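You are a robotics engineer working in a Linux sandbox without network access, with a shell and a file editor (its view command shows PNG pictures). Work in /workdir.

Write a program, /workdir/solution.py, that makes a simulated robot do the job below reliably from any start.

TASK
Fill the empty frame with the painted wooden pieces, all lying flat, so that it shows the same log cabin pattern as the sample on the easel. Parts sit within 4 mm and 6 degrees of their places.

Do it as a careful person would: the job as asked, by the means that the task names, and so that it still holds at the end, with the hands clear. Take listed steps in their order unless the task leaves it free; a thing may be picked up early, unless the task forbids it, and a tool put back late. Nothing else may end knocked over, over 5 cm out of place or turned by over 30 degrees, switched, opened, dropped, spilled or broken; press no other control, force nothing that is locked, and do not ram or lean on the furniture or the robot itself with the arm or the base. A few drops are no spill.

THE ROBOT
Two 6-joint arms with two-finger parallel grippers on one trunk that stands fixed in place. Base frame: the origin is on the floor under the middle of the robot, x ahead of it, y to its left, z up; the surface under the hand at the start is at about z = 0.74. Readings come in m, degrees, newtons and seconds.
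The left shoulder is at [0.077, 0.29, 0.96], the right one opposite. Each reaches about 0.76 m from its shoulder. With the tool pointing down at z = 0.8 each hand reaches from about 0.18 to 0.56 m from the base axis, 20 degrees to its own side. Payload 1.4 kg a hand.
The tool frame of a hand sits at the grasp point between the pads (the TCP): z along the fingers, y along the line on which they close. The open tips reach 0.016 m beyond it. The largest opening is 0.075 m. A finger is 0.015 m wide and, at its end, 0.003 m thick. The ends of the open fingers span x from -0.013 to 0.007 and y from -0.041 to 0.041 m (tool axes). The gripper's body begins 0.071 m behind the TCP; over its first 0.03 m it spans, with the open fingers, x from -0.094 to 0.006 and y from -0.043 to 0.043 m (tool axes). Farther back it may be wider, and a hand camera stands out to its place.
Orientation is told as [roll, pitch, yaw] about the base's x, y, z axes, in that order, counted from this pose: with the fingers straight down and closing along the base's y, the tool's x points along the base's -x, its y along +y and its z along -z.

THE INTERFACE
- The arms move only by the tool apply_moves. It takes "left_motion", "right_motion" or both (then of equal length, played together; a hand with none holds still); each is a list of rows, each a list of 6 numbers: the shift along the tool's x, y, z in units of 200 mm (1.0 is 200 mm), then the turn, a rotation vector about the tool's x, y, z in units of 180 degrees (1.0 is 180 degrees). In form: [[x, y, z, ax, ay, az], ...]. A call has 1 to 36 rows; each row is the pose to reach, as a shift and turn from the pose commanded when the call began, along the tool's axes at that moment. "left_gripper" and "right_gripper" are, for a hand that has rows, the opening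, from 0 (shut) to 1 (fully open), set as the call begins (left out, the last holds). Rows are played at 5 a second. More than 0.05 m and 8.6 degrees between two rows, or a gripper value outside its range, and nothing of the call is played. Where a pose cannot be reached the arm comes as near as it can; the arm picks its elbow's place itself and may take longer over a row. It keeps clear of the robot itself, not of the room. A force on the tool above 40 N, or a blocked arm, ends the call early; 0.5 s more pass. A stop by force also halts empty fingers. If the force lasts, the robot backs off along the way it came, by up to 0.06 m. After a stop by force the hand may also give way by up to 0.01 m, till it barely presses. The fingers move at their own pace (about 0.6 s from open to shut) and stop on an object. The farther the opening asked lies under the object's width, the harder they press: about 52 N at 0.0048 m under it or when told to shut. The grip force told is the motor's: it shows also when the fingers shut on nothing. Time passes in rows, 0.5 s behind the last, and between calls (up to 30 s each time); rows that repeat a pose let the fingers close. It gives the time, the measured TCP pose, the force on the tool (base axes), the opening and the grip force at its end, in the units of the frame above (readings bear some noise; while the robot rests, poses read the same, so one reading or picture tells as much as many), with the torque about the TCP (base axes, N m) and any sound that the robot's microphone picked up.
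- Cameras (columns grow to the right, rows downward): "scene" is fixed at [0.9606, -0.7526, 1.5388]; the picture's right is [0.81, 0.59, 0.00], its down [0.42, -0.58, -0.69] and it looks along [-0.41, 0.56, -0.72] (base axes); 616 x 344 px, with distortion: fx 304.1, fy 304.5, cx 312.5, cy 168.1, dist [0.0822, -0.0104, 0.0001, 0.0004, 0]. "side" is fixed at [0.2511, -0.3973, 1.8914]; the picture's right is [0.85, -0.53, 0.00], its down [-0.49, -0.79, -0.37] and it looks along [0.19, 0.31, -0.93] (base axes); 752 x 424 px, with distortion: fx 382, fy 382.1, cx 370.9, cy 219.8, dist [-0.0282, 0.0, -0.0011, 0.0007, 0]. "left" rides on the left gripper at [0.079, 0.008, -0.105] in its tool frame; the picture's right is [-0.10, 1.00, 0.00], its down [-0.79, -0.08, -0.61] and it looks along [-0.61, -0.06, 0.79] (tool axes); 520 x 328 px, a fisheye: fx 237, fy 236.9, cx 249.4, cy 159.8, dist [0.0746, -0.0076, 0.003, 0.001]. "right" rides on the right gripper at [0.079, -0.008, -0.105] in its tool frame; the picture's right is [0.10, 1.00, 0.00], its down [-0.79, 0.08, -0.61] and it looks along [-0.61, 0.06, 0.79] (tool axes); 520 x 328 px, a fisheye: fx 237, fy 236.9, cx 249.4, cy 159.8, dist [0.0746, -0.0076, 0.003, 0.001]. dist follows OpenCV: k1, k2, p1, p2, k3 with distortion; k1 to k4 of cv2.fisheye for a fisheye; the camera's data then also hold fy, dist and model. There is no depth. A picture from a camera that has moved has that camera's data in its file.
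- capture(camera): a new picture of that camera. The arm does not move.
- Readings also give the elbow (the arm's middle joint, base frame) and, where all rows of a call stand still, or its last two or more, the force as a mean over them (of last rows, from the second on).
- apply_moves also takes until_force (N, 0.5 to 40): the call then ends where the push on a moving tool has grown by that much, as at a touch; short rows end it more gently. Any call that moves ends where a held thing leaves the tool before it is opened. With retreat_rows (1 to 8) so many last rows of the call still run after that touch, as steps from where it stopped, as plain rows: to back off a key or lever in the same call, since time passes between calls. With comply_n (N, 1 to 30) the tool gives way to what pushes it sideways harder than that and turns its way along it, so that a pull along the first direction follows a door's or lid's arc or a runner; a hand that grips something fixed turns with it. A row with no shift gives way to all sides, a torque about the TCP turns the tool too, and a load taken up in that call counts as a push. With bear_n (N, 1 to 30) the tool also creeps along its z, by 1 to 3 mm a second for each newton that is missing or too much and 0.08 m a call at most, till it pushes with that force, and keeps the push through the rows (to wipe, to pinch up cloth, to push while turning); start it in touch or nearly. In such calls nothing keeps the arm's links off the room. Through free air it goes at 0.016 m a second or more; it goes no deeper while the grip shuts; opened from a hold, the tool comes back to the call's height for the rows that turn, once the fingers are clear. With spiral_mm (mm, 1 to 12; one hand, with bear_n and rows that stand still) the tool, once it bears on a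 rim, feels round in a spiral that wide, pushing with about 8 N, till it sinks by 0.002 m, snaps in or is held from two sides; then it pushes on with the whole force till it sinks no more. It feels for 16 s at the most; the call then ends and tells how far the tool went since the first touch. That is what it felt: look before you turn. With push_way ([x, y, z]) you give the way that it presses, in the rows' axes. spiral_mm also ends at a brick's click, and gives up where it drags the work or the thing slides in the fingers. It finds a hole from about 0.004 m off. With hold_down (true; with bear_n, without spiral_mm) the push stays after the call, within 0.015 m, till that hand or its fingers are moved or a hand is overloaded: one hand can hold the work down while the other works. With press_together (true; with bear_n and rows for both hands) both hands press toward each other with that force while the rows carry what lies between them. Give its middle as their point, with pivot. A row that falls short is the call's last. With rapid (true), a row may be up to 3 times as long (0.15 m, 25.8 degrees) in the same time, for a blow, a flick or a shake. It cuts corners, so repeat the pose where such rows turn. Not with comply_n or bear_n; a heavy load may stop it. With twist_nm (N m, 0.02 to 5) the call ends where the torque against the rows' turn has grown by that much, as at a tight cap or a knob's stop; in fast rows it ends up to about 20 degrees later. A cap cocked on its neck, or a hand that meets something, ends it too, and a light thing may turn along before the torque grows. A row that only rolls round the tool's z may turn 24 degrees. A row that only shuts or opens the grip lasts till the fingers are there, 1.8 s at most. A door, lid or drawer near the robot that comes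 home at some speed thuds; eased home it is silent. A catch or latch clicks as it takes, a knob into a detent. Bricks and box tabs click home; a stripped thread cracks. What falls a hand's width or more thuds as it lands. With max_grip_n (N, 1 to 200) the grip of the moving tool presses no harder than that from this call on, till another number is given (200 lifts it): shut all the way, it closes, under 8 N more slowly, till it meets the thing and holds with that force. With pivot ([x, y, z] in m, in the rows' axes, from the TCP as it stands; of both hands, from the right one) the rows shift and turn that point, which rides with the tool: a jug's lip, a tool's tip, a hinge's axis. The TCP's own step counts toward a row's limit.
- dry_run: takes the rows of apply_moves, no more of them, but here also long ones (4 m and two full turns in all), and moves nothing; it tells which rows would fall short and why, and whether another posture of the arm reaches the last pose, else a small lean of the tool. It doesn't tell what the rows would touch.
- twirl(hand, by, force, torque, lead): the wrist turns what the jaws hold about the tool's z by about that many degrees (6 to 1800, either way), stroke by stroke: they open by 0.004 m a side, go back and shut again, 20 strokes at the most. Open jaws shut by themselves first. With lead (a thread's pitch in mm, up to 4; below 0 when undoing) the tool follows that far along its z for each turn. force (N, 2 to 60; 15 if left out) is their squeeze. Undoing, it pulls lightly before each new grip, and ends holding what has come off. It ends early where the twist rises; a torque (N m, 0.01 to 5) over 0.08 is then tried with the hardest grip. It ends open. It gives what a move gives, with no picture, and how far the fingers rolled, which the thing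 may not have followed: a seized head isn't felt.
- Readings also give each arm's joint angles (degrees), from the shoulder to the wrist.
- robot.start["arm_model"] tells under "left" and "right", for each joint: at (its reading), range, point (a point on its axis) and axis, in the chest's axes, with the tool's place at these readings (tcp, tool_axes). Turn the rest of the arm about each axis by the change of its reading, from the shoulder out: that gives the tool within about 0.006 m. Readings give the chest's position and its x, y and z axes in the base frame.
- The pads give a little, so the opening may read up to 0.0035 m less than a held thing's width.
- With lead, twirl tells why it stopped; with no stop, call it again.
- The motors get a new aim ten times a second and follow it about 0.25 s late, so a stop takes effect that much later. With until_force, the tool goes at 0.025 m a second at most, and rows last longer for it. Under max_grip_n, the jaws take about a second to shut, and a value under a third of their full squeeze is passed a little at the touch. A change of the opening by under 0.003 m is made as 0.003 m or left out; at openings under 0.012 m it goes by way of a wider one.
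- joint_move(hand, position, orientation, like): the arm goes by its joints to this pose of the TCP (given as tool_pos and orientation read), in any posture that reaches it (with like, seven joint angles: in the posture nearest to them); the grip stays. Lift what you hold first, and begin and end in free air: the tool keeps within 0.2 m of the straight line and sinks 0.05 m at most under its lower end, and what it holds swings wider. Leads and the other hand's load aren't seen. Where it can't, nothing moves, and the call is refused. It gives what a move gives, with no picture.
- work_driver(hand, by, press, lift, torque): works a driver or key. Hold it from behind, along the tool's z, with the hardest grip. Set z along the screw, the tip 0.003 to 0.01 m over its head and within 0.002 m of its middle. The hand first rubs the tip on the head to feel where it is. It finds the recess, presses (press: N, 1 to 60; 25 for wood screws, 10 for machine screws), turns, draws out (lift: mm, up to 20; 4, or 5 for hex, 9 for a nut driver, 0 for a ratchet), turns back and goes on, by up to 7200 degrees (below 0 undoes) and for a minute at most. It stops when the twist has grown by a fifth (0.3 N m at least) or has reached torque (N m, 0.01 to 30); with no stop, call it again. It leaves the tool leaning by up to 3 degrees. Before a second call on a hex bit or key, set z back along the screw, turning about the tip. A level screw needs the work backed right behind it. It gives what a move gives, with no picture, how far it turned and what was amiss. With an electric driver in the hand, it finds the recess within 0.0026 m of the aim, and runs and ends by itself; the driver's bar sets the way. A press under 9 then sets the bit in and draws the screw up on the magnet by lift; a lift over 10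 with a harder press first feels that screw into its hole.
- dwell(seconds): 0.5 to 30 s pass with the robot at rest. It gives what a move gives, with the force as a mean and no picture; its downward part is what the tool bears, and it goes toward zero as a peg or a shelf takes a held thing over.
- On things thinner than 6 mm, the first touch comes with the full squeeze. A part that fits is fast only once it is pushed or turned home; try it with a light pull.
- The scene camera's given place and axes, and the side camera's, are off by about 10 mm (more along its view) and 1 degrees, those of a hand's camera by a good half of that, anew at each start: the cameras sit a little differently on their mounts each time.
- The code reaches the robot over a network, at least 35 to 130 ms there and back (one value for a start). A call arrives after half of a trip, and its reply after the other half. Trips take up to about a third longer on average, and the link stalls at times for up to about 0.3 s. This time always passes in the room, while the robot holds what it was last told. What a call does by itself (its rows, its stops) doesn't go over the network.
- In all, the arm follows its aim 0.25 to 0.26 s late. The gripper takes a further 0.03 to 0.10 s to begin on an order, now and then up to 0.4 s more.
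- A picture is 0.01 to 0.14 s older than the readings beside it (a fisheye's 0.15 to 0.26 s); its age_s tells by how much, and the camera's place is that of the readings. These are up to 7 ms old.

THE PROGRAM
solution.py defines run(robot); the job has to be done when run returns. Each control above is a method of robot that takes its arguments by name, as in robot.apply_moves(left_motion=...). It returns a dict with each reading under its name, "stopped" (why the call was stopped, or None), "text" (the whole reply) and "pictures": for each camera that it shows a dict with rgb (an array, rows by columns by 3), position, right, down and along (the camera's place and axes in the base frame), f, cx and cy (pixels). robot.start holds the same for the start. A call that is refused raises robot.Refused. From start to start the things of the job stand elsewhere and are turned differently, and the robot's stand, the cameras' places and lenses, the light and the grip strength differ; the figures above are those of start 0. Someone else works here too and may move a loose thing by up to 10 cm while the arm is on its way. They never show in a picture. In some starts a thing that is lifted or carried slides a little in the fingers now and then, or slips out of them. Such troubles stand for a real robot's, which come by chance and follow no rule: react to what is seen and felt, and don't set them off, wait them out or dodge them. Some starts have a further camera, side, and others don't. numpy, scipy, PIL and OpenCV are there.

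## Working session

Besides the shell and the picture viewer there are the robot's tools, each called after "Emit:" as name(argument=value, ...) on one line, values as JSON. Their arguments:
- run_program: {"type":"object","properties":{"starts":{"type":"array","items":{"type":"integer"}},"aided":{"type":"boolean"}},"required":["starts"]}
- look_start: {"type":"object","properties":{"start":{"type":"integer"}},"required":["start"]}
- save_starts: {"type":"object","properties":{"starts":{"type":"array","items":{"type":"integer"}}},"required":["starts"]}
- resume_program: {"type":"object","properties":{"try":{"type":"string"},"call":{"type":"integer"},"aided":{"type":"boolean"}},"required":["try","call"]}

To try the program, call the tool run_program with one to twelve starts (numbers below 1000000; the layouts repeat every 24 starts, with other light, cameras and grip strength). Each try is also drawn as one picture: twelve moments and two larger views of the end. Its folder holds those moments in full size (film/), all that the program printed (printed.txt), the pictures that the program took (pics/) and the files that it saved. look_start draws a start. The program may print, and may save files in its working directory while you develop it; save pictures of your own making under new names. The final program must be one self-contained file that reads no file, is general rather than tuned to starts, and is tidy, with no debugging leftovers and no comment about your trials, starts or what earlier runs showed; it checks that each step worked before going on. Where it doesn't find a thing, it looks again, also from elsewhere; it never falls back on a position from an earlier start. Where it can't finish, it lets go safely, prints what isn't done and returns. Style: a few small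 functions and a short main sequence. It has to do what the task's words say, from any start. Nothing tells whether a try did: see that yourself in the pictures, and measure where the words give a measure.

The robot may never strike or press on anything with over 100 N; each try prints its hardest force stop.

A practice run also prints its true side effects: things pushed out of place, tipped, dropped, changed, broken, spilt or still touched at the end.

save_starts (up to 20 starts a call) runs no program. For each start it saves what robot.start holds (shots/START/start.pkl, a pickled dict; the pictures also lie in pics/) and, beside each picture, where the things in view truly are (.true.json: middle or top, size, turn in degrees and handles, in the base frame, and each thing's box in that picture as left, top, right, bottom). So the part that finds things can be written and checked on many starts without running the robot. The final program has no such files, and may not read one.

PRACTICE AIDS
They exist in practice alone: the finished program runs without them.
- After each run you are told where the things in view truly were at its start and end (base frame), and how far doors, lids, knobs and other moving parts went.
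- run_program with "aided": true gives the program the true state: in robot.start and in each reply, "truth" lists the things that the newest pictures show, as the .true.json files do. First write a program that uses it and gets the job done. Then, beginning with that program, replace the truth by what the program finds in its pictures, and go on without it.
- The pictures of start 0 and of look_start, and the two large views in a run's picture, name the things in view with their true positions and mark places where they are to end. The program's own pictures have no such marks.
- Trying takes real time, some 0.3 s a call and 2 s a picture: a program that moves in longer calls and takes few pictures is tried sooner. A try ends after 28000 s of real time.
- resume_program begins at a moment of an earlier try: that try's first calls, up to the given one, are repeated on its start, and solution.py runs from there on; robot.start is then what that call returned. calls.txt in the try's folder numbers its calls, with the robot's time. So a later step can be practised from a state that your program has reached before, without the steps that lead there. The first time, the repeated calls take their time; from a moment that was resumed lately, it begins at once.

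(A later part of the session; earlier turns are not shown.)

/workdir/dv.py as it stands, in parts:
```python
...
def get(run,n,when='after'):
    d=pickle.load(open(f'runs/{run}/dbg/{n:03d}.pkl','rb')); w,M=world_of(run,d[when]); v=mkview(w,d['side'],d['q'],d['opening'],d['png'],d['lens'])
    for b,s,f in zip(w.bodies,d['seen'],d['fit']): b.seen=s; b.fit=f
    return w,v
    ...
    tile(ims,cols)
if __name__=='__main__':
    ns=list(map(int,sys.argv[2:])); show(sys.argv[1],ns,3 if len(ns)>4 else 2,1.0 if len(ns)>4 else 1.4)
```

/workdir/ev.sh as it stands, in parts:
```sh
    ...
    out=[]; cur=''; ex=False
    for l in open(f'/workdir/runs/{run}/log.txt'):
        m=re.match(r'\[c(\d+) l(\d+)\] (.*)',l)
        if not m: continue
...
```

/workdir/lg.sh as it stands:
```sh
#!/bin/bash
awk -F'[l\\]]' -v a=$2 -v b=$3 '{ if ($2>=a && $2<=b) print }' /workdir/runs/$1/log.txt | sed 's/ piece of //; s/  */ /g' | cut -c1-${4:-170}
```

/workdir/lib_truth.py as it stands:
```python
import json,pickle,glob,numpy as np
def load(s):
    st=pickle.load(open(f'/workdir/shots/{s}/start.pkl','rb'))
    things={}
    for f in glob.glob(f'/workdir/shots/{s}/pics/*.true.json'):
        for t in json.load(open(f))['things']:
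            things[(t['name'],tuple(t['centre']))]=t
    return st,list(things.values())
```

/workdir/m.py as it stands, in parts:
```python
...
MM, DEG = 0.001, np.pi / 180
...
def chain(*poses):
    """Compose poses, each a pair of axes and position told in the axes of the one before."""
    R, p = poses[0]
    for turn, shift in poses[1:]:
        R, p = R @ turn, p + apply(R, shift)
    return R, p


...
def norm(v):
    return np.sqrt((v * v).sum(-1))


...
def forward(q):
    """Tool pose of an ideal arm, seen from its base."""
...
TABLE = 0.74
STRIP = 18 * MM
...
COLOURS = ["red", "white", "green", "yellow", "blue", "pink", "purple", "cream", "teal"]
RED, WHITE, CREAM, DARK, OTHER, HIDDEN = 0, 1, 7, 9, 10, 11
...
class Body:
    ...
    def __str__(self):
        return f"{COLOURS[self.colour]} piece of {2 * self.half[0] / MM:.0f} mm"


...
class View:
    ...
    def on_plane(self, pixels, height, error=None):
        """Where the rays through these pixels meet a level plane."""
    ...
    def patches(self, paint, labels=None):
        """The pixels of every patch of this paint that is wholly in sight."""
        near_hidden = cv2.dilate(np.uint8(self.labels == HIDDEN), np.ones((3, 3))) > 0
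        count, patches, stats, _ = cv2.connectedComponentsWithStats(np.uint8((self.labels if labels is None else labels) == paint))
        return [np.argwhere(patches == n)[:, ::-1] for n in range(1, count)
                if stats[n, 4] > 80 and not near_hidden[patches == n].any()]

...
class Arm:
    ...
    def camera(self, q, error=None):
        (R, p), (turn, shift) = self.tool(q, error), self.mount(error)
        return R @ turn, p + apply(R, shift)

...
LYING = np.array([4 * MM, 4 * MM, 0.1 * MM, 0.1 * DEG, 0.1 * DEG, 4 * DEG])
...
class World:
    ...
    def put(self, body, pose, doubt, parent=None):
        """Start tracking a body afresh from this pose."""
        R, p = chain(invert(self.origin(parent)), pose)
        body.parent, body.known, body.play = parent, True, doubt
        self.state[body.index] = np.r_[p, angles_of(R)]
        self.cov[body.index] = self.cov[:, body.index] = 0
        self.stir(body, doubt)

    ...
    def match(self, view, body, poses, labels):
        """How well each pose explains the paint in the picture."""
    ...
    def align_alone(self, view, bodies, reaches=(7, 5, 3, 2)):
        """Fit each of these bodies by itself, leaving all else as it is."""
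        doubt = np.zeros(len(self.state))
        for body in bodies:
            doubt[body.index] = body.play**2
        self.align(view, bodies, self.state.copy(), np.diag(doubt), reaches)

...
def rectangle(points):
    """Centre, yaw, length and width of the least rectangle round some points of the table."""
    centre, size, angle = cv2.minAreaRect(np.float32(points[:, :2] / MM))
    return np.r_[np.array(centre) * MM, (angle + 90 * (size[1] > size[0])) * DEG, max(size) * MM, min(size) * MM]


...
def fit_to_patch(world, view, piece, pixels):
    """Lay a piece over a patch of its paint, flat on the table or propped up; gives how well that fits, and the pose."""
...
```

View /workdir/v/a.png

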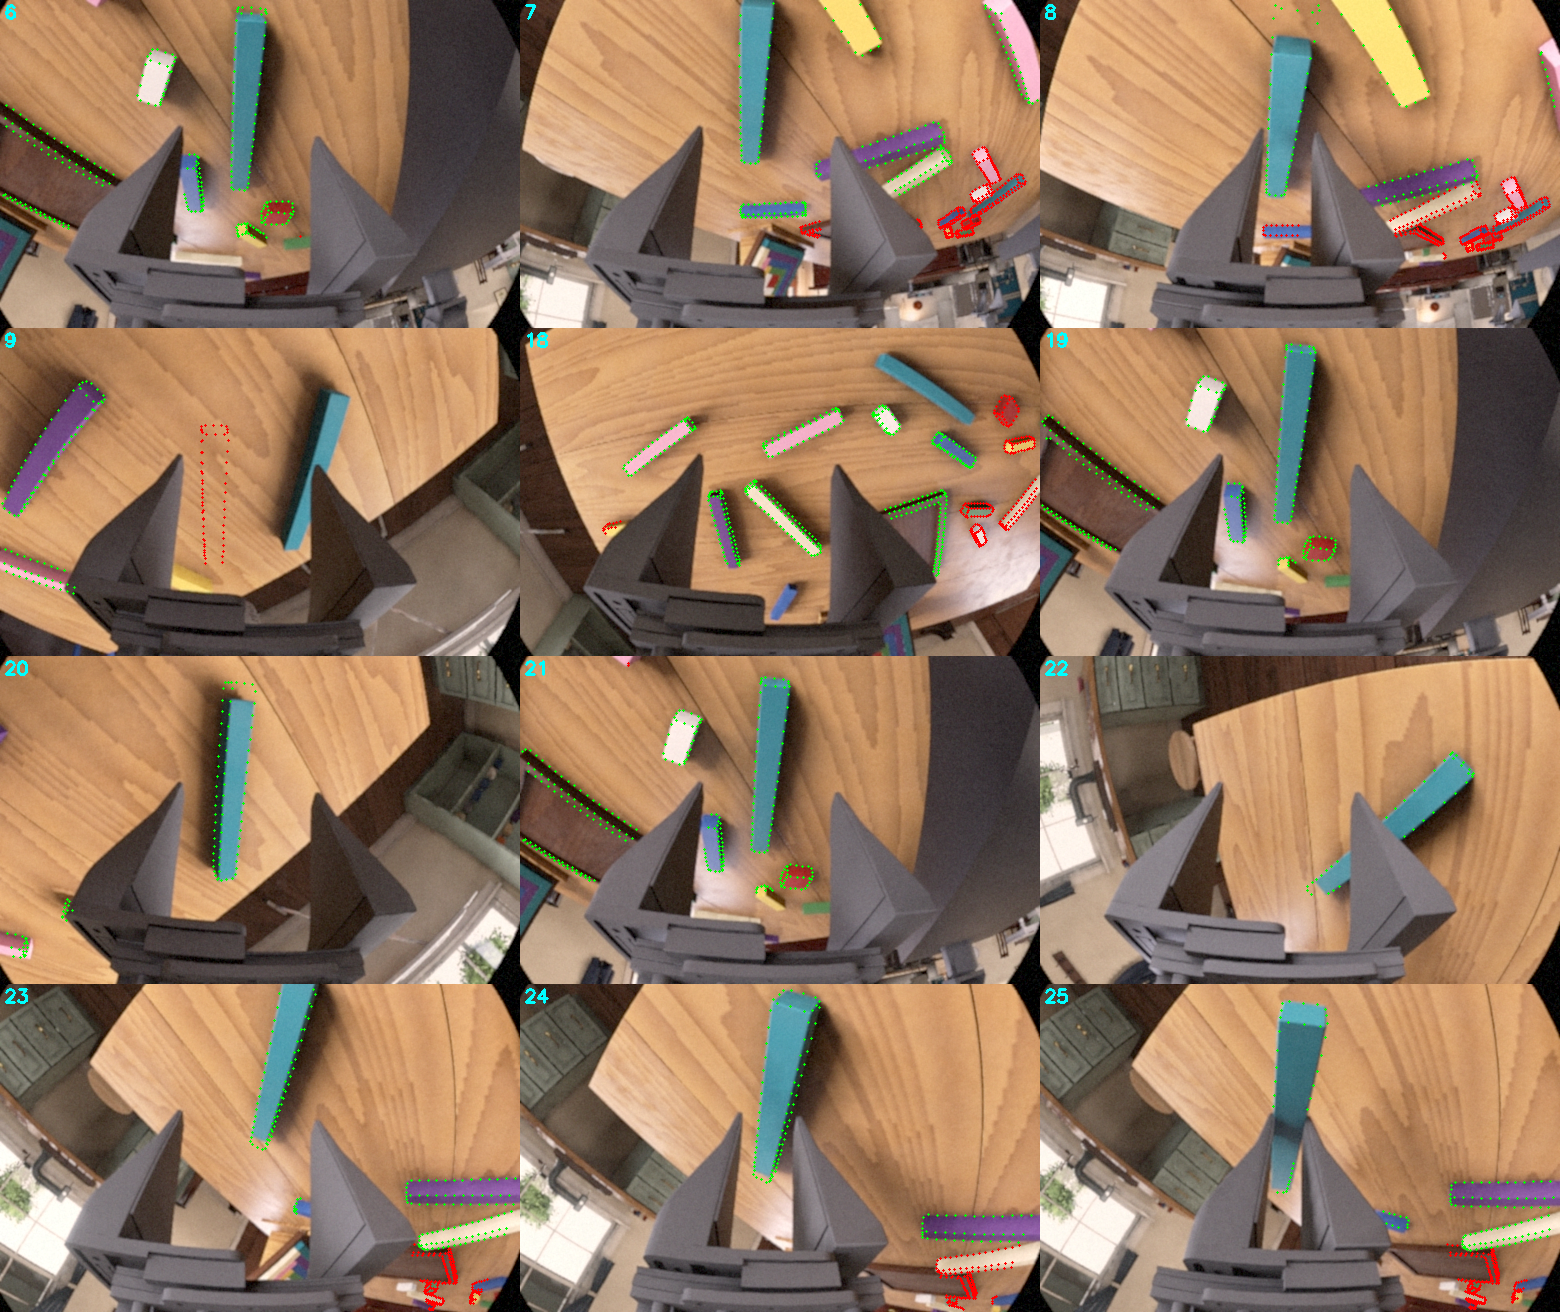

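```bash
cd /workdir && cat > t14.py <<'E'
from dv import *
run=sys.argv[1]
for n in map(int,sys.argv[2:]):
    w,v=get(run,n,'before'); wa,_=get(run,n)
    print(n,'before',[(str(p)[-6:],p.known,(w.pose(p)[1]/MM).round().tolist()) for p in w.pieces[15:]],'after',[((wa.pose(p)[1]/MM).round().tolist(),round(p.fit,2)) for p in wa.pieces[15:]])
    w=wa; v=_
    for p in w.pieces[15:]: p.known=False
    for px in v.patches(8):
        spot=v.on_plane(px.mean(0)[None],TABLE+STRIP)
        if norm(spot-v.arm.camera(v.q)[1])>.5: continue
        out=[]
        for p in w.pieces[15:]:
            s,pose,play=fit_to_patch(w,v,p,px); out.append((round(s,2),round(p.fit,2),None if pose is None else (pose[1]/MM).round().tolist(),play is LYING))
        print('   patch',(spot[0,:2]/MM).round(),'len %.0f'%(rectangle(v.on_plane(px,TABLE+STRIP))[3]/MM),out)
E
python t14.py 026_start1 1 2 5 6 7 8 9 18 19 20 21 22; python - <<'E'
import pickle
L=pickle.load(open('/workdir/layouts.pkl','rb')); print([t for t in L[1] if t['name']=='teal'])
E
```

```text
1 before [('162 mm', True, [519.0, -581.0, 749.0]), ('180 mm', True, [646.0, 243.0, 749.0])] after [([519.0, -581.0, 749.0], 0.0), ([646.0, 243.0, 749.0], np.float64(0.87))]
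   patch [640. 216.] len 181 [(np.float64(1.71), np.float64(0.71), [638.0, 234.0, 763.0], False), (np.float64(1.99), np.float64(0.87), [646.0, 243.0, 749.0], True)]
2 before [('162 mm', True, [519.0, -581.0, 749.0]), ('180 mm', True, [646.0, 243.0, 749.0])] after [([519.0, -581.0, 749.0], 0.0), ([647.0, 241.0, 749.0], np.float64(0.87))]
5 before [('162 mm', True, [519.0, -581.0, 749.0]), ('180 mm', True, [270.0, -120.0, 749.0])] after [([519.0, -581.0, 749.0], 0.0), ([272.0, -120.0, 751.0], np.float64(0.84))]
   patch [285. -95.] len 180 [(np.float64(1.81), np.float64(0.83), [279.0, -112.0, 760.0], False), (np.float64(1.9), np.float64(0.78), [273.0, -119.0, 749.0], True)]
6 before [('162 mm', True, [519.0, -581.0, 749.0]), ('180 mm', True, [272.0, -120.0, 751.0])] after [([519.0, -581.0, 749.0], 0.0), ([271.0, -122.0, 748.0], np.float64(0.72))]
   patch [ 255. -151.] len 180 [(np.float64(1.83), np.float64(0.84), [269.0, -127.0, 756.0], False), (np.float64(1.76), np.float64(0.64), [271.0, -123.0, 749.0], True)]
7 before [('162 mm', True, [269.0, -127.0, 749.0]), ('180 mm', True, [519.0, -581.0, 749.0])] after [([269.0, -127.0, 749.0], 0.0), ([516.0, -589.0, 749.0], np.float64(0.89))]
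8 before [('162 mm', True, [269.0, -127.0, 749.0]), ('180 mm', True, [516.0, -589.0, 749.0])] after [([269.0, -127.0, 749.0], 0.0), ([512.0, -594.0, 749.0], np.float64(0.64))]
   patch [ 489. -618.] len 170 [(np.float64(1.96), np.float64(0.85), [521.0, -584.0, 749.0], True), (np.float64(1.31), np.float64(0.55), [521.0, -584.0, 749.0], True)]
9 before [('162 mm', True, [269.0, -127.0, 749.0]), ('180 mm', True, [512.0, -594.0, 749.0])] after [([269.0, -127.0, 749.0], 0.0), ([512.0, -594.0, 749.0], np.float64(0.13))]
18 before [('162 mm', True, [602.0, -618.0, 749.0]), ('180 mm', False, [512.0, -594.0, 749.0])] after [([602.0, -618.0, 749.0], 0.0), ([512.0, -594.0, 749.0], 0.0)]
   patch [ 266. -135.] len 183 [(np.float64(1.62), np.float64(0.6), [271.0, -128.0, 759.0], False), (np.float64(1.78), np.float64(0.67), [273.0, -118.0, 749.0], True)]
19 before [('162 mm', True, [602.0, -618.0, 749.0]), ('180 mm', True, [273.0, -118.0, 749.0])] after [([602.0, -618.0, 749.0], 0.0), ([273.0, -119.0, 749.0], np.float64(0.92))]
   patch [ 255. -150.] len 181 [(np.float64(1.9), np.float64(0.91), [269.0, -126.0, 756.0], False), (np.float64(1.75), np.float64(0.63), [271.0, -122.0, 749.0], True)]
20 before [('162 mm', True, [269.0, -126.0, 749.0]), ('180 mm', True, [602.0, -618.0, 749.0])] after [([269.0, -126.0, 749.0], 0.0), ([612.0, -623.0, 749.0], np.float64(0.69))]
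   patch [ 620. -612.] len 167 [(np.float64(1.82), np.float64(0.7), [609.0, -626.0, 749.0], True), (np.float64(1.48), np.float64(0.73), [603.0, -632.0, 749.0], True)]
21 before [('162 mm', True, [609.0, -626.0, 749.0]), ('180 mm', True, [269.0, -126.0, 749.0])] after [([609.0, -626.0, 749.0], 0.0), ([273.0, -119.0, 749.0], np.float64(0.92))]
   patch [ 254. -151.] len 181 [(np.float64(1.85), np.float64(0.87), [269.0, -127.0, 755.0], False), (np.float64(1.78), np.float64(0.66), [270.0, -123.0, 749.0], True)]
22 before [('162 mm', True, [268.0, -126.0, 749.0]), ('180 mm', True, [609.0, -626.0, 749.0])] after [([268.0, -126.0, 749.0], 0.0), ([607.0, -612.0, 749.0], np.float64(0.7))]
[{'name': 'teal', 'L': 0.162, 'W': 0.018, 'xy': array([ 0.53968653, -0.56755443]), 'yaw': np.float64(0.8744938788906739)}, {'name': 'teal', 'L': 0.18, 'W': 0.018, 'xy': array([0.64222923, 0.25692957]), 'yaw': np.float64(1.445897151861531)}]
```

```bash
cd /workdir && cat > t15.py <<'E'
from dv import *
import re
def focus_looks(run):
    cur=None; out=[]; ctx=''
    for l in open(f'runs/{run}/log.txt'):
        m=re.match(r'\[c(\d+) l(\d+)\] (.*)',l)
        if not m: continue
        t=m[3]
        if t.startswith('lay'): cur=t[4:].replace(' piece of ','').replace(' mm','')
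        if t.startswith('audit'): cur=None
        if t[0]!=' ' and not t.startswith('inspect'): ctx=t.split()[0]
        if t.startswith('  look') and cur: out.append((int(m[2]),cur,ctx))
    return out
def named(w,n): return [p for p in w.pieces if COLOURS[p.colour]+'%.0f'%(2*p.half[0]/MM)==n][0]
def best_fit(w,v,p,pose,parent,play,shifts):
    r=[]
    for s in shifts:
        w.put(p,chain(pose,(np.eye(3),s*MM*X)),play,parent); w.align_alone(v,[p],(4,3,2)); r.append(p.fit)
    return np.array(r)
if __name__=='__main__':
  rows=[]
  for run,top in [x.split(':') for x in sys.argv[1:]]:
    for n,name,ctx in focus_looks(run):
        if n>int(top): break
        w,v=get(run,n); p=named(w,name)
        if not p.seen or p.colour==RED: continue
        q=[o for o in w.pieces if o.colour==p.colour and o is not p][0]
        pose,par,play,f0=w.pose(p),p.parent,p.play,p.fit
        own=best_fit(w,v,p,pose,par,play,(0,-4,4)); p.known=False
        riv=best_fit(w,v,q,pose,par,play,(-9,9,-5,5,-13,13))
        rows.append((run,n,name,ctx,'table' if par is None else 'frame' if par is w.frame else 'hand',f0,own,riv))
  pickle.dump(rows,open('id.pkl','wb'))
E
time python t15.py 026_start1:50 026_start0:215 026_start4:200 026_start6:220 026_start21:170; python - <<'E'
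import pickle,numpy as np
np.set_printoptions(precision=2,suppress=True,linewidth=200)
R=pickle.load(open('/workdir/id.pkl','rb'))
for k in ('table','hand','frame'):
    d=np.array([r[7].max()-r[6].max() for r in R if r[4]==k and r[0]!='026_start1']); d2=np.array([r[7][:2].max()-r[6].max() for r in R if r[4]==k and r[0]!='026_start1']); g=np.array([r[6].max()-r[6][0] for r in R if r[4]==k and r[0]!='026_start1'])
    print(k,len(d),np.percentile(d,[5,25,50,75,95,99,100]),np.percentile(d2,[50,95,99,100]),'gain',np.percentile(g,[50,90,95,99,100]))
for r in R:
    if r[0]=='026_start1' or r[7].max()-r[6].max()>.05 or r[6].max()-r[6][0]>.1: print(r[0][4:],*r[1:5],'%.2f'%r[5],r[6],r[7])
E
```

```text
table 208 [-0.18 -0.13 -0.1  -0.06 -0.    0.07  0.11] [-0.1  -0.01  0.03  0.08] gain [0.   0.03 0.06 0.16 0.23]
hand 234 [-0.16 -0.12 -0.08 -0.03  0.01  0.06  0.07] [-0.08  0.    0.06  0.07] gain [0.   0.02 0.04 0.07 0.27]
frame 239 [-0.15 -0.11 -0.07 -0.03  0.01  0.09  0.23] [-0.08  0.01  0.06  0.23] gain [0.   0.01 0.06 0.11 0.15]
start1 1 teal180 pick table 0.87 [0.87 0.87 0.81] [0.8  0.61 0.6  0.61 0.7  0.61]
start1 2 teal180 pick table 0.87 [0.87 0.71 0.61] [0.82 0.53 0.6  0.5  0.65 0.5 ]
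start1 3 teal180 pick hand 0.72 [0.73 0.24 0.54] [0.73 0.4  0.55 0.38 0.25 0.34]
start1 4 teal180 rest hand 0.68 [0.72 0.41 0.56] [0.72 0.4  0.52 0.4  0.43 0.38]
start1 5 teal180 rest table 0.84 [0.84 0.74 0.83] [0.73 0.74 0.73 0.77 0.67 0.69]
start1 6 teal180 pick table 0.72 [0.77 0.94 0.59] [0.64 0.68 0.6  0.87 0.64 0.46]
start1 7 teal180 pick table 0.89 [0.91 0.91 0.87] [0.76 0.94 0.67 0.75 0.73 0.63]
start1 8 teal180 pick table 0.64 [0.5  0.66 0.41] [0.51 0.88 0.46 0.56 0.65 0.88]
start1 19 teal180 pick table 0.92 [0.9  0.63 0.55] [0.8  0.56 0.63 0.49 0.6  0.57]
start1 20 teal180 pick table 0.69 [0.69 0.7  0.7 ] [0.72 0.57 0.69 0.57 0.72 0.55]
start1 21 teal180 pick table 0.92 [0.91 0.66 0.6 ] [0.83 0.64 0.57 0.63 0.65 0.62]
start1 22 teal180 push table 0.70 [0.7  0.55 0.67] [0.82 0.52 0.82 0.43 0.46 0.33]
start1 23 teal180 pick table 0.71 [0.73 0.78 0.68] [0.91 0.45 0.85 0.56 0.91 0.44]
start1 24 teal180 pick table 0.76 [0.78 0.48 0.75] [0.81 0.49 0.64 0.48 0.48 0.48]
start1 25 teal180 pick hand 0.67 [0.63 0.3  0.34] [0.75 0.25 0.43 0.38 0.38 0.28]
start1 26 teal180 seat hand 0.54 [0.57 0.2  0.27] [0.66 0.28 0.33 0.27 0.14 0.18]
start1 27 teal180 seat hand 0.58 [0.58 0.25 0.25] [0.67 0.24 0.32 0.31 0.39 0.16]
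start1 28 teal180 seat frame 0.87 [0.76 0.88 0.74] [0.79 0.63 0.75 0.63 0.91 0.64]
start1 29 teal180 examine frame 0.89 [0.88 0.88 0.7 ] [0.73 0.79 0.9  0.88 0.72 0.68]
start1 30 teal180 examine frame 0.82 [0.83 0.74 0.71] [0.9  0.67 0.74 0.76 0.71 0.6 ]
start1 31 teal180 examine frame 0.88 [0.88 0.8  0.76] [0.72 0.89 0.9  0.8  0.74 0.84]
start1 32 teal180 push frame 0.80 [0.83 0.79 0.73] [0.82 0.61 0.82 0.72 0.72 0.63]
start1 33 teal180 push frame 0.89 [0.85 0.77 0.65] [0.8  0.58 0.68 0.64 0.7  0.55]
start1 34 teal180 push frame 0.70 [0.76 0.89 0.73] [0.75 0.6  0.7  0.67 0.87 0.61]
start1 35 teal180 pick table 0.73 [0.77 0.6  0.65] [0.78 0.63 0.66 0.68 0.5  0.66]
start1 36 teal180 pick table 0.89 [0.91 0.91 0.91] [0.75 0.72 0.8  0.79 0.74 0.65]
start1 37 teal180 pick table 0.53 [0.53 0.84 0.58] [0.55 0.58 0.5  0.67 0.74 0.58]
start1 47 teal180 pick table 0.87 [0.87 0.63 0.61] [0.77 0.6  0.57 0.6  0.64 0.55]
start1 48 teal180 examine frame 0.86 [0.89 0.82 0.7 ] [0.73 0.89 0.74 0.8  0.72 0.71]
start1 49 teal180 push frame 0.77 [0.76 0.49 0.76] [0.77 0.57 0.76 0.73 0.5  0.69]
start0 29 purple144 seat hand 0.85 [0.82 0.37 0.36] [0.41 0.88 0.46 0.32 0.26 0.28]
start0 60 blue108 pick hand 0.73 [0.75 0.5  0.53] [0.8  0.34 0.45 0.32 0.52 0.38]
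start0 81 green72 rest table 0.72 [0.72 0.87 0.63] [0.62 0.57 0.44 0.6  0.78 0.59]
start0 86 green72 seat hand 0.70 [0.74 0.5  0.25] [0.39 0.81 0.26 0.41 0.4  0.26]
start0 130 green54 examine frame 0.72 [0.73 0.59 0.85] [0.52 0.64 0.52 0.34 0.49 0.59]
start0 131 yellow90 pick table 0.70 [0.7  0.5  0.93] [0.66 0.55 0.81 0.52 0.38 0.58]
start0 132 yellow90 pick table 0.62 [0.62 0.37 0.78] [0.61 0.48 0.74 0.49 0.33 0.54]
start0 133 yellow90 pick hand 0.58 [0.63 0.19 0.9 ] [0.5  0.44 0.81 0.35 0.21 0.4 ]
start0 150 blue90 push frame 0.48 [0.52 0.49 0.47] [0.48 0.74 0.45 0.58 0.46 0.53]
start4 11 teal180 pick table 0.77 [0.77 0.88 0.78] [0.61 0.8  0.65 0.88 0.63 0.78]
start4 45 pink108 pick table 0.78 [0.74 0.76 0.76] [0.64 0.8  0.45 0.78 0.65 0.84]
start4 46 pink108 pick table 0.74 [0.74 0.7  0.77] [0.61 0.84 0.47 0.63 0.68 0.84]
start4 57 blue108 seat frame 0.76 [0.74 0.66 0.87] [0.59 0.66 0.65 0.66 0.57 0.73]
start6 66 pink108 examine frame 0.88 [0.72 0.83 0.73] [0.75 0.73 0.7  0.73 0.8  0.71]
start6 132 white54 seat hand 0.78 [0.81 0.81 0.38] [0.55 0.76 0.29 0.82 0.39 0.87]
start6 151 yellow90 push table 0.45 [0.44 0.48 0.43] [0.42 0.36 0.44 0.38 0.59 0.29]
start21 87 green54 examine frame 0.78 [0.71 0.52 0.71] [0.59 0.83 0.58 0.52 0.42 0.83]
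start21 110 pink126 pick table 0.71 [0.71 0.71 0.84] [0.58 0.74 0.66 0.66 0.57 0.7 ]
start21 124 cream162 pick table 0.76 [0.76 0.73 0.94] [0.65 0.76 0.83 0.65 0.53 0.76]
start21 151 teal162 pick hand 0.91 [0.84 0.79 0.76] [0.91 0.25 0.82 0.32 0.91 0.21]
start21 157 teal162 examine frame 0.69 [0.69 0.68 0.55] [0.76 0.64 0.62 0.58 0.7  0.62]
start21 161 teal162 examine frame 0.59 [0.58 0.57 0.73] [0.57 0.56 0.84 0.66 0.56 0.6 ]
real	2m4.153s
user	3m52.632s
sys	0m3.895s
```

```bash
cd /workdir && ./lg.sh 026_start1 139 161 175 | grep -v "shut\|inspect"; ./lg.sh 026_start0 158 166 175 | grep -v "shut\|inspect"; ./lg.sh 026_start4 0 8 175 | grep -v "shut\|inspect"
```

```text
[c435 l139] look r 0.26s frame 1 0.80 [ 557.7 -154. ] 10.2
[c435 l139] -> audit ['teal180 mm', 'cream piece of 144 mm', 'purple piece of 144 mm', 'pink piece of 108 mm', 'blue piece of 108 mm', 'yellow piece of 72 mm', 'green piece of
[c435 l139] lay teal180 mm
[c435 l139] pick right teal180 mm tilt 10 roll 0 along -38
[c437 l140] look r 0.24s frame 1 0.70 [ 557.7 -154. ] 10.2
[c438 l140] glide [ -2.3 -3.4 -31.4] miss [-1.4 -0.2 -1.8] [0.2 0.2 0.2] dq [-0.14, 0.2, 0.14, -0.06, -0.14, -0.35] 
[c439 l141] look r 0.13s frame 0 0.00 [ 557.7 -154. ] 10.2
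[c440 l141] glide [ -3.1 0.7 -16.7] miss [-1.7 0.9 -0.8] [ 0. 0.2 -0. ] dq [0.02, -0.12, 0.44, -0.15, 0.05, 0.04] 
[c442 l141] glide [ 0. 0. 50.] miss [-1.1 0.9 -1.1] [-0. 0. 0.] dq [0.04, -0.16, 0.55, -0.39, 0.01, 0.04] 
[c443 l142] look r 0.14s frame 0 0.00 [ 557.7 -154. ] 10.2 held 1 0.92 [ 37.1 0.2 -23.6] [-0.1 9.3 -0.2]
[c443 l142] -> pick True
[c443 l142] seat right teal180 mm short 0
[c445 l143] look r 0.36s frame 1 0.74 [ 557.8 -153.9] 10.3 held 1 0.20 [ 36.4 0.3 -23.8] [-0.2 9. -0.2]
[c446 l143] glide [ 9.3 1.7 -26.2] miss [-3. -1.7 -5.3] [-0.5 0.7 0.1] dq [0.03, 0.16, 0.97, -0.28, 0.13, -0.06] 
[c447 l144] look r 0.30s frame 1 0.58 [ 551.3 -153.8] 10.3 held 1 0.80 [ 37.8 0.3 -23.9] [-0.1 8.4 -0.1]
[c448 l144] glide [ -6.2 0.8 -11. ] miss [4. 2.7 6.7] [ 0.7 -1.5 0. ] dq [0.06, -1.36, 1.0, -1.3, -0.03, 0.06] 
[c449 l144] glide [-4. -2.7 -6.7] miss [4. 0.2 6.8] [ 0.4 -1. -0.1] dq [-0.17, -0.85, -0.01, -0.28, 0.04, -0.05] 
[c450 l144] glide [-4. -0.2 -6.8] miss [3.3 2.2 6.1] [ 0.5 -1. -0. ] dq [0.04, -0.75, -0.04, -0.37, -0.04, 0.06] 
[c451 l144] glide [ 0. 0. 40.] miss [ 1.2 -1.7 -0.5] [-0.1 -0.1 -0.1] dq [-0.2, 0.01, 0.09, -0.17, 0.1, -0.1] 
[c451 l144] -> seat None
[c451 l144] seat right teal180 mm short 0
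[c453 l145] look r 0.39s frame 1 0.75 [ 557.4 -153.5] 10.3 held 1 0.56 [ 38. 0.4 -23.9] [-0.1 7.3 -0.1]
[c454 l145] glide [ 6.4 1.2 -33.2] miss [-2.6 -1. -0.9] [ 0.2 -0.1 -0. ] dq [-0.01, -0.34, 0.75, -0.59, -0.1, 0.02] 
[c455 l146] look r 0.31s frame 1 0.59 [ 557.6 -153.5] 10.3 held 1 0.84 [ 38.3 0.5 -23.9] [-0.1 6.8 -0.1]
[c456 l146] glide [ 3.3 0.8 -13.6] miss [1.5 0.9 6. ] [ 0.4 -1.3 -0. ] dq [0.08, -0.44, -0.77, -0.1, 0.21, 0.09] 
[c457 l146] glide [-1.5 -0.9 -6. ] miss [0.7 0.9 1.4] [ 0.5 -0.9 0.1] dq [0.04, -0.17, -0.22, -0.66, -0.06, -0.04] 
[c458 l146] glide [ 5.3 7.8 -1.4] miss [-8.1 -6. 1.3] [ 0.1 -0.8 -0.1] dq [-0.14, -0.81, 0.81, -0.8, 0.25, -0.01] 
[c459 l146] glide [ 6.3 5.7 -10.8] miss [-8.1 -5.9 11.5] [-1. 1.7 -0.1] dq [-0.17, -1.35, 0.18, 3.08, 0.12, -0.1] 
[c461 l146] glide [ 0. 0. 18.] miss [-0.9 -0.6 -3.8] [-0.2 0.3 -0. ] dq [-0.01, 0.24, 0.42, -0.35, 0.03, 0.0] 
[c462 l146] glide [ 0. 0. 30.] miss [ 0.5 -0.2 -0.7] [ 0.3 -0.2 -0.1] dq [-0.09, -0.62, 1.33, -1.05, -0.13, -0.0] 
[c463 l147] look r 0.33s frame 1 0.73 [ 557.5 -154.3] 10.1
[c463 l147] -> seat None gaps [ 3. 2. -2.1 3. -0.8 -1.5] roll 0.1 fit 0.74
[c463 l147] examine teal180 mm
[c465 l148] look r 0.20s frame 1 0.71 [ 557. -154.8] 10.1
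[c467 l149] look r 0.27s frame 1 0.84 [ 556.9 -154.8] 10.1
[c469 l150] look r 0.22s frame 1 0.68 [ 556.9 -154.8] 10.1
[c469 l150] -> examine None gaps [ 6.8 2.7 -17.4 6.8 0.1 -18.2] roll -4.9 fit 0.90
[c469 l150] pick right teal180 mm tilt 10 roll 0 along -38
[c471 l151] look r 0.24s frame 1 0.84 [ 556.9 -154.9] 10.1
[c472 l151] glide [ -0.3 -4.2 -41.1] miss [-2.6 -1.4 -3.1] [-0.3 0.6 -0.1] dq [-0.01, 0.12, 0.51, 0.05, 0.01, 0.09] 
[c473 l152] look r 0.26s frame 1 0.75 [ 556.9 -154.9] 10.1
[c474 l152] glide [ 2.5 0.9 -15.9] miss [-0.3 -0.4 -0.8] [-0.3 0.1 0.1] dq [0.05, 0.22, -0.26, 0.26, 0.19, -0.12] 
[c476 l152] glide [ 0. 0. 50.] miss [-0.7 -0.7 -2.4] [-0.1 -0. -0. ] dq [0.0, -0.26, 1.03, -0.75, 0.09, 0.0] 
[c477 l153] look r 0.27s frame 1 0.77 [ 548.6 -156.6] 10.1 held 1 0.93 [ 36.4 -0. -21.7] [-0. 9.2 0. ]
[c477 l153] -> pick True
[c477 l153] seat right teal180 mm short 0
[c479 l154] look r 0.33s frame 1 0.80 [ 557.3 -154.5] 10.1 held 1 0.93 [ 39.4 0.4 -18. ] [-0.1 8.8 0.1]
[c480 l154] glide [ 9.8 0.4 -34.8] miss [2.8 2.2 2.8] [ 0.4 -0.7 0.2] dq [0.08, 0.1, -0.93, 0.07, -0.05, -0.08] 
[c481 l155] look r 0.23s frame 1 0.71 [ 557.3 -154.3] 10.2 held 1 0.63 [ 37. 0.3 -18.6] [-0.1 7.6 0.1]
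[c482 l155] glide [ -0.1 -1.1 -16.5] miss [5. 3.2 9.2] [ 0.9 -1.7 0.2] dq [0.06, -1.49, 0.68, -1.14, -0.07, -0.07] 
[c483 l155] glide [-5. -3.2 -9.2] miss [5.8 2.9 7.3] [ 0.7 -1.6 -0.1] dq [0.01, -0.44, -0.99, -0.31, 0.01, 0.08] 
[c484 l155] glide [-5.8 -2.9 -7.3] miss [4.7 2.8 7.2] [ 0.7 -1.6 0. ] dq [0.05, -1.17, 0.49, -1.06, 0.0, 0.02] 
[c485 l155] glide [ 0. 0. 40.] miss [-4. -1.6 -0.7] [ 0.3 -0.8 0. ] dq [0.05, -0.44, 0.59, -0.95, 0.07, 0.02] 
[c485 l155] -> seat None
[c485 l155] seat right teal180 mm short 0
[c487 l156] look r 0.31s frame 1 0.72 [ 557.4 -154.3] 10.2 held 1 0.81 [ 36.9 0.1 -18.6] [-0.1 4.2 0.3]
[c488 l156] glide [ 11.5 4.4 -21.9] miss [-14.5 -6.1 -2.1] [ 0.3 -0.5 0.1] dq [0.04, -0.63, 1.02, -0.94, -0.08, -0.09] 
[c489 l157] look r 0.25s frame 1 0.66 [ 557.4 -154.3] 10.2 held 1 0.84 [ 37.4 0.1 -18.5] [-0.1 3.8 0.4]
[c490 l157] glide [ 13.6 6. -13.9] miss [-10.1 -4.1 5.3] [ 0.6 -1.5 -0.1] dq [0.08, -1.11, 0.26, -0.73, 0.12, 0.22] 
[c491 l157] glide [10.1 4.1 -5.3] miss [-10. -4.2 5.5] [ 0.6 -1.3 0.2] dq [0.04, -0.47, -1.04, 0.1, -0.05, -0.12] 
[c492 l157] glide [10. 4.2 -5.5] miss [-12.1 -5.2 4.9] [ 0.4 -1.1 0.2] dq [0.08, -1.45, 1.1, -0.82, 0.11, -0.07] 
[c493 l157] glide [ 0. 0. 40.] miss [-6.5 -3.1 -2.4] [-0. 0.1 -0. ] dq [-0.02, -0.36, 0.96, -0.5, -0.03, -0.02] 
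[c493 l157] -> seat None
[c493 l157] rest right teal180 mm
[c495 l158] look r 0.17s frame 1 0.89 [ 557.3 -154.3] 10.2 held 1 0.89 [ 38. 0.2 -19. ] [-0.1 2.7 0.3]
[c496 l158] glide [ -0.2 -1. -48.9] miss [-1.4 0.7 -1. ] [-0.1 0.4 -0. ] dq [0.17, 0.26, -0.12, 0.27, -0.01, 0.18] 
[c498 l158] glide [ 0. 0. 18.] miss [ 0.8 -0.9 0.1] [ 0.1 -0.3 -0.1] dq [-0.21, -0.15, 0.18, -0.34, -0.04, -0.08] 
[c499 l158] glide [ 0. 0. 30.] miss [ 0.2 -0.3 0.6] [ 0. -0.2 -0. ] dq [-0.05, -0.21, 0.16, -0.15, 0.04, -0.03] 
[c500 l159] look r 0.15s frame 1 0.88 [ 557.2 -154.4] 10.3
[c500 l159] -> rest None
[c500 l159] pick right teal180 mm tilt 10 roll 0 along -38
[c502 l160] look r 0.17s frame 1 0.83 [ 557.1 -154.4] 10.3
[c503 l160] glide [0. 0. 5.] miss [-1. -0.2 0.3] [ 0. -0.1 -0. ] dq [0.01, -0.31, 0.38, -0.17, 0.02, 0.02] 
[c503 l160] -> pick False
[c503 l160] pick right teal180 mm tilt 20 roll 0 along 14
[c505 l161] look r 0.14s frame 1 0.93 [ 557.2 -154.2] 10.3
[c506 l161] glide [0. 0. 5.] miss [ 1.1 -0.1 2.9] [ 0.1 -0.4 0. ] dq [-0.04, -0.39, 0.17, -0.17, 0.06, -0.07] 
[c506 l161] -> pick False
[c506 l161] examine teal180 mm
[c528 l158] look r 0.20s frame 1 0.81 [ 475.6 -161.9] -3.8
[c528 l158] -> examine None gaps [ 1.7 -2.2 -0. 1.8 -2.2 0. ] roll -0.0 fit 0.71
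[c528 l158] -> lay True gaps [ 1.7 -2.2 -0. 1.8 -2.2 0. ] roll -0.0 fit 0.71
[c528 l158] lay pink126 mm
[c528 l158] pick right pink126 mm tilt -20 roll 0 along 22
[c530 l159] look r 0.08s frame 0 0.00 [ 475.7 -161.9] -3.8
[c531 l159] glide [ -1.1 -4.2 -38. ] miss [ 0.4 -0.9 1.1] [ 0.2 -0.5 -0.1] dq [-0.19, -0.17, 0.12, -0.22, -0.42, 0.06] 
[c532 l160] look r 0.06s frame 0 0.00 [ 475.7 -161.9] -3.8
[c533 l160] glide [ -1.1 0.5 -19.2] miss [0.4 0.9 1.6] [-0.2 -0.1 -0. ] dq [0.14, -0.39, 0.43, -0.18, 0.16, 0.12] 
[c535 l160] glide [ 0. 0. 50.] miss [-1.1 0.8 -3.3] [0.3 0.4 0.1] dq [-0.02, 0.4, -0.09, 0.19, -0.08, -0.05] 
[c536 l161] look r 0.07s frame 0 0.00 [ 475.7 -161.9] -3.8 held 1 0.87 [ 14.7 -0.2 -25.2] [ -0. -19.7 -179.8]
[c536 l161] -> pick True
[c536 l161] seat right pink126 mm short 0
[c538 l162] look r 0.28s frame 1 0.77 [ 475.2 -161.8] -3.7 held 1 0.92 [ 13.9 -0.3 -24.8] [ -0.2 -19.8 -179.8]
[c539 l162] glide [ 1. 2.1 -31.5] miss [-0.9 -0. 0.4] [-0.1 0.3 0. ] dq [0.05, 0.03, -0.21, 0.52, 0.05, -0.0] 
[c540 l163] look r 0.30s frame 1 0.67 [ 475.2 -161.7] -3.8 held 1 0.88 [ 13.8 -0.3 -24.6] [ -0.3 -19.7 -179.8]
[c541 l163] glide [ 0.5 0.4 -17.4] miss [-0.1 0.5 7.8] [ 0.1 -0.1 0.1] dq [0.02, -1.09, -0.32, 1.31, -0.1, -0.01] 
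[c542 l163] glide [ 0.1 -0.5 -7.8] miss [ 0.4 -0.3 7.7] [ 0. -0.1 -0.1] dq [-0.06, -1.01, -0.43, 1.36, 0.01, 0.01] 
[c543 l163] glide [-0.4 0.3 -7.7] miss [0.5 0.5 8. ] [ 0.1 -0.2 0.1] dq [0.01, -1.07, -0.37, 1.25, -0.08, -0.03] 
[c544 l163] glide [ 0. 0. 40.] miss [-1.4 -0.9 -0.6] [-0.1 0.1 -0. ] dq [-0.06, -0.15, 0.38, -0.12, 0.05, -0.05] 
[c544 l163] -> seat None
[c544 l163] seat right pink126 mm short 0
[c546 l164] look r 0.27s frame 1 0.76 [ 475.3 -161.7] -3.8 held 1 0.84 [ 13.7 -0.2 -24.7] [ -0.2 -20.2 -179.9]
[c547 l164] glide [ 1.3 0.2 -30.5] miss [-0.4 0.3 -1.5] [-0.1 -0. -0.2] dq [0.09, 0.11, 0.23, -0.34, 0.16, 0.29] 
[c548 l165] look r 0.25s frame 1 0.77 [ 475.3 -161.6] -3.8 held 1 0.88 [ 13.9 -0.3 -24.7] [ -0.2 -20. -179.9]
[c549 l165] glide [ 0.1 -0.3 -14.4] miss [-1.1 -0.9 7.4] [-0. 0.3 0.1] dq [-0.11, -0.99, -0.43, 1.7, -0.07, -0.16] 
[c550 l165] glide [ 1.1 0.9 -7.4] miss [-0.9 0.5 7.2] [-0.2 0.1 0. ] dq [0.15, -1.0, -0.34, 1.47, 0.16, 0.07] 
[c551 l165] glide [ 0.9 -0.5 -7.2] miss [-0.6 -0.8 7.2] [ 0. 0.1 -0. ] dq [-0.14, -1.02, -0.3, 1.39, -0.1, -0.1] 
[c552 l165] glide [ 0. 0. 40.] miss [-1. -0.9 -0.5] [-0.2 0.3 -0.1] dq [-0.04, 0.07, -0.05, 0.3, 0.13, -0.01] 
[c552 l165] -> seat None
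[c552 l165] rest right pink126 mm
[c554 l166] look r 0.22s frame 1 0.94 [ 475.4 -161.6] -3.9 held 1 0.84 [ 14. -0.3 -25.4] [ -0.2 -19.9 -180. ]
[c555 l166] glide [ 1.7 0.3 -51.4] miss [-1.2 -0.9 -1.6] [-0.4 0.3 -0.1] dq [0.07, 0.31, -0.21, 0.46, 0.12, 0.16] 
[c557 l166] glide [ 0. 0. 18.] miss [0.2 0.2 0.1] [ 0.1 -0.1 0.1] dq [0.0, -0.04, 0.06, -0.13, -0.02, -0.1] 
[c558 l166] glide [ 0. 0. 30.] miss [-0.6 -1.3 0.4] [ 0.1 -0.1 0. ] dq [-0.06, -0.37, 0.52, -0.25, -0.01, -0.06] 
[c48 l0] map: missing []
[c48 l0] lay teal180 mm
[c48 l0] pick right teal180 mm tilt 0 roll 0 along 27
[c51 l1] look r 0.42s frame 1 0.76 [ 489. -148.3] 1.5
[c52 l1] glide [ 1.8 3.6 -39.3] miss [-1.2 -0.4 -0.9] [-0.1 0.1 0.3] dq [0.07, 0.0, 0.23, -0.07, -0.0, -0.22] 
[c53 l2] look r 0.27s frame 1 0.78 [ 489. -148.4] 1.5
[c54 l2] glide [ 0.9 1.3 -17.4] miss [-1. 0.2 0.3] [ 0.1 -0.1 -0.1] dq [0.07, -0.32, 0.54, -0.33, -0.04, 0.18] 
[c56 l2] glide [ 0. 0. 50.] miss [ 0.3 -2.2 -3.2] [-0.2 0.4 -0.2] dq [-0.25, 0.37, 0.12, -0.06, -0.04, -0.06] 
[c57 l3] look r 0.27s frame 1 0.78 [ 489. -148.5] 1.5 held 1 0.84 [ 28.4 0.1 -17.1] [ 0.1 1.2 179.9]
[c57 l3] -> pick True
[c57 l3] seat right teal180 mm short 0
[c60 l3] glide [ 0. 0. 40.] miss [ 7.7 3. -5.9] [ 2. -4. 0.] dq [-0.07, -0.99, 1.69, -5.17, 0.04, -0.07] 
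[c60 l3] -> seat None
[c60 l3] seat right teal180 mm short 0
[c62 l4] look r 0.19s frame 1 0.83 [ 489. -148.5] 1.5 held 1 0.79 [ 28.2 0.1 -16.7] [ 0. 1.3 180. ]
[c63 l4] glide [ 3.5 2.4 -34. ] miss [2.2 1.9 2.7] [ 0.2 -0.6 0.1] dq [0.11, 0.27, -1.32, 0.43, 0.08, 0.0] 
[c64 l5] look r 0.20s frame 1 0.76 [ 489. -148.5] 1.5 held 1 0.68 [ 27.7 0.1 -16.3] [ -0. 1.2 180.1]
[c65 l5] glide [ -1.2 -1.1 -18.4] miss [-3.4 -1.8 -5.8] [-0.4 0.9 -0.1] dq [-0.03, 0.42, 0.75, -0.18, -0.05, 0.04] 
[c66 l5] glide [3.4 1.8 5.8] miss [0.8 0.5 0.8] [ 0.1 -0.4 0.1] dq [0.05, -0.42, 0.55, -0.52, 0.1, -0.02] 
[c67 l5] glide [ 6.5 7.2 -0.8] miss [-9. -3.4 -4.4] [-0.4 0.7 0. ] dq [0.14, 1.13, -1.29, 0.96, 0.05, 0.12] 
[c68 l5] glide [ 7.4 3.3 -3.9] miss [5.4 3. 7.7] [ 0.8 -1.3 -0.2] dq [-0.04, -0.56, -0.91, -0.02, -0.1, 0.19] 
[c70 l5] glide [ 0. 0. 18.] miss [2.2 0.3 2.9] [ 0.2 -0.3 0. ] dq [-0.1, 0.18, -1.05, 0.52, -0.04, -0.1] 
[c71 l5] glide [ 0. 0. 30.] miss [-1. -1.1 -6.2] [ 0. 0.2 -0.1] dq [-0.09, -0.58, 2.57, -1.82, -0.1, 0.01] 
[c72 l6] look r 0.18s frame 1 0.75 [ 489.6 -148.5] 1.2
[c72 l6] -> seat None gaps [-8.4 9.7 -3.3 -8.3 8.4 -8.2] roll 0.8 fit 0.77
[c72 l6] pick right teal180 mm tilt -10 roll 0 along 20
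[c74 l7] look r 0.26s frame 1 0.76 [ 489.6 -148.6] 1.1
[c75 l7] glide [ -4.2 -0.3 -34. ] miss [-0.6 -0.5 -0.5] [0.1 0.1 0.2] dq [-0.06, -0.12, 0.36, -0.21, -0.17, -0.21] 
[c76 l8] look r 0.21s frame 1 0.81 [ 489.7 -148.5] 1.1
[c77 l8] glide [ 1.3 -1.6 -19.2] miss [-1.8 -1.2 -2.3] [-0.1 0.3 -0.1] dq [-0.03, -0.01, 0.57, -0.26, 0.01, 0.03] 
[c78 l8] glide [1.8 1.2 2.3] miss [-0.1 0.8 2.1] [-0.1 -0. 0.1] dq [0.15, -0.09, -0.36, 0.47, 0.15, -0.02] 
[c80 l8] glide [ 0. 0. 30.] miss [ 1.4 -0. -0.7] [ 0. -0.1 0. ] dq [-0.06, 0.27, -0.32, -0.04, 0.03, -0.07] 
[c80 l8] -> pick False
[c80 l8] find teal180 mm
```

```bash
cd /workdir && cat > t16.py <<'E'
from off import *
import glob
rows=[]
for f in sorted(glob.glob('runs/02[456]_*/glides.pkl')):
    F=open(f,'rb')
    try:
        while 1:
            side,q0,a0,aims,q,t,op,ok=pickle.load(F)
            if t is not None and t[1] and ok and op>.022:
                d=forward(q)[1]-forward(t[0])[1]; rows.append((t[0][2]/DEG,*(d/MM),norm(forward(q0)[1]-forward(t[0])[1])/MM,(t[0][3])/DEG,t[0][1]/DEG))
    except EOFError: pass
R=np.array(rows)
for lo,hi in zip([25,35,38,41,44,48,52,60,70,90,120],[35,38,41,44,48,52,60,70,90,120,150]):
    for name,sel in (('long',R[:,4]>28),('short',R[:,4]<=28)):
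        r=R[(R[:,0]>=lo)&(R[:,0]<hi)&sel]
        if len(r): print(lo,hi,name,len(r),'xy %.1f'%np.sqrt((r[:,1:3]**2).sum(1).mean()),'z %.1f+-%.1f'%(r[:,3].mean(),r[:,3].std()),end=' | ')
    print()
E
python t16.py; python dv.py 026_start0 158 163 165 172
```

```text
25 35 long 4 xy 1.4 z -0.9+-1.6 | 
35 38 long 1 xy 1.6 z -2.2+-0.0 | 35 38 short 3 xy 1.3 z -1.4+-1.2 | 
38 41 long 3 xy 1.8 z -3.1+-2.4 | 38 41 short 3 xy 1.3 z 1.4+-1.9 | 
41 44 long 5 xy 1.1 z 0.5+-1.6 | 41 44 short 5 xy 1.4 z -0.6+-1.0 | 
44 48 long 8 xy 1.4 z 0.0+-1.2 | 44 48 short 7 xy 1.3 z -1.0+-2.7 | 
48 52 long 14 xy 1.6 z 0.7+-1.5 | 48 52 short 17 xy 1.4 z -0.2+-2.6 | 
52 60 long 11 xy 1.4 z -0.5+-2.4 | 52 60 short 21 xy 1.5 z -0.0+-1.6 | 
60 70 long 21 xy 1.7 z -0.0+-1.3 | 60 70 short 15 xy 1.6 z -0.5+-1.4 | 
70 90 long 102 xy 1.2 z -0.1+-0.9 | 70 90 short 117 xy 1.2 z 0.2+-1.0 | 
90 120 long 39 xy 1.5 z -0.7+-0.9 | 90 120 short 40 xy 1.6 z -0.6+-1.0 | 
120 150 long 19 xy 2.0 z 3.2+-7.5 | 120 150 short 16 xy 1.6 z -0.9+-0.7 | 
```

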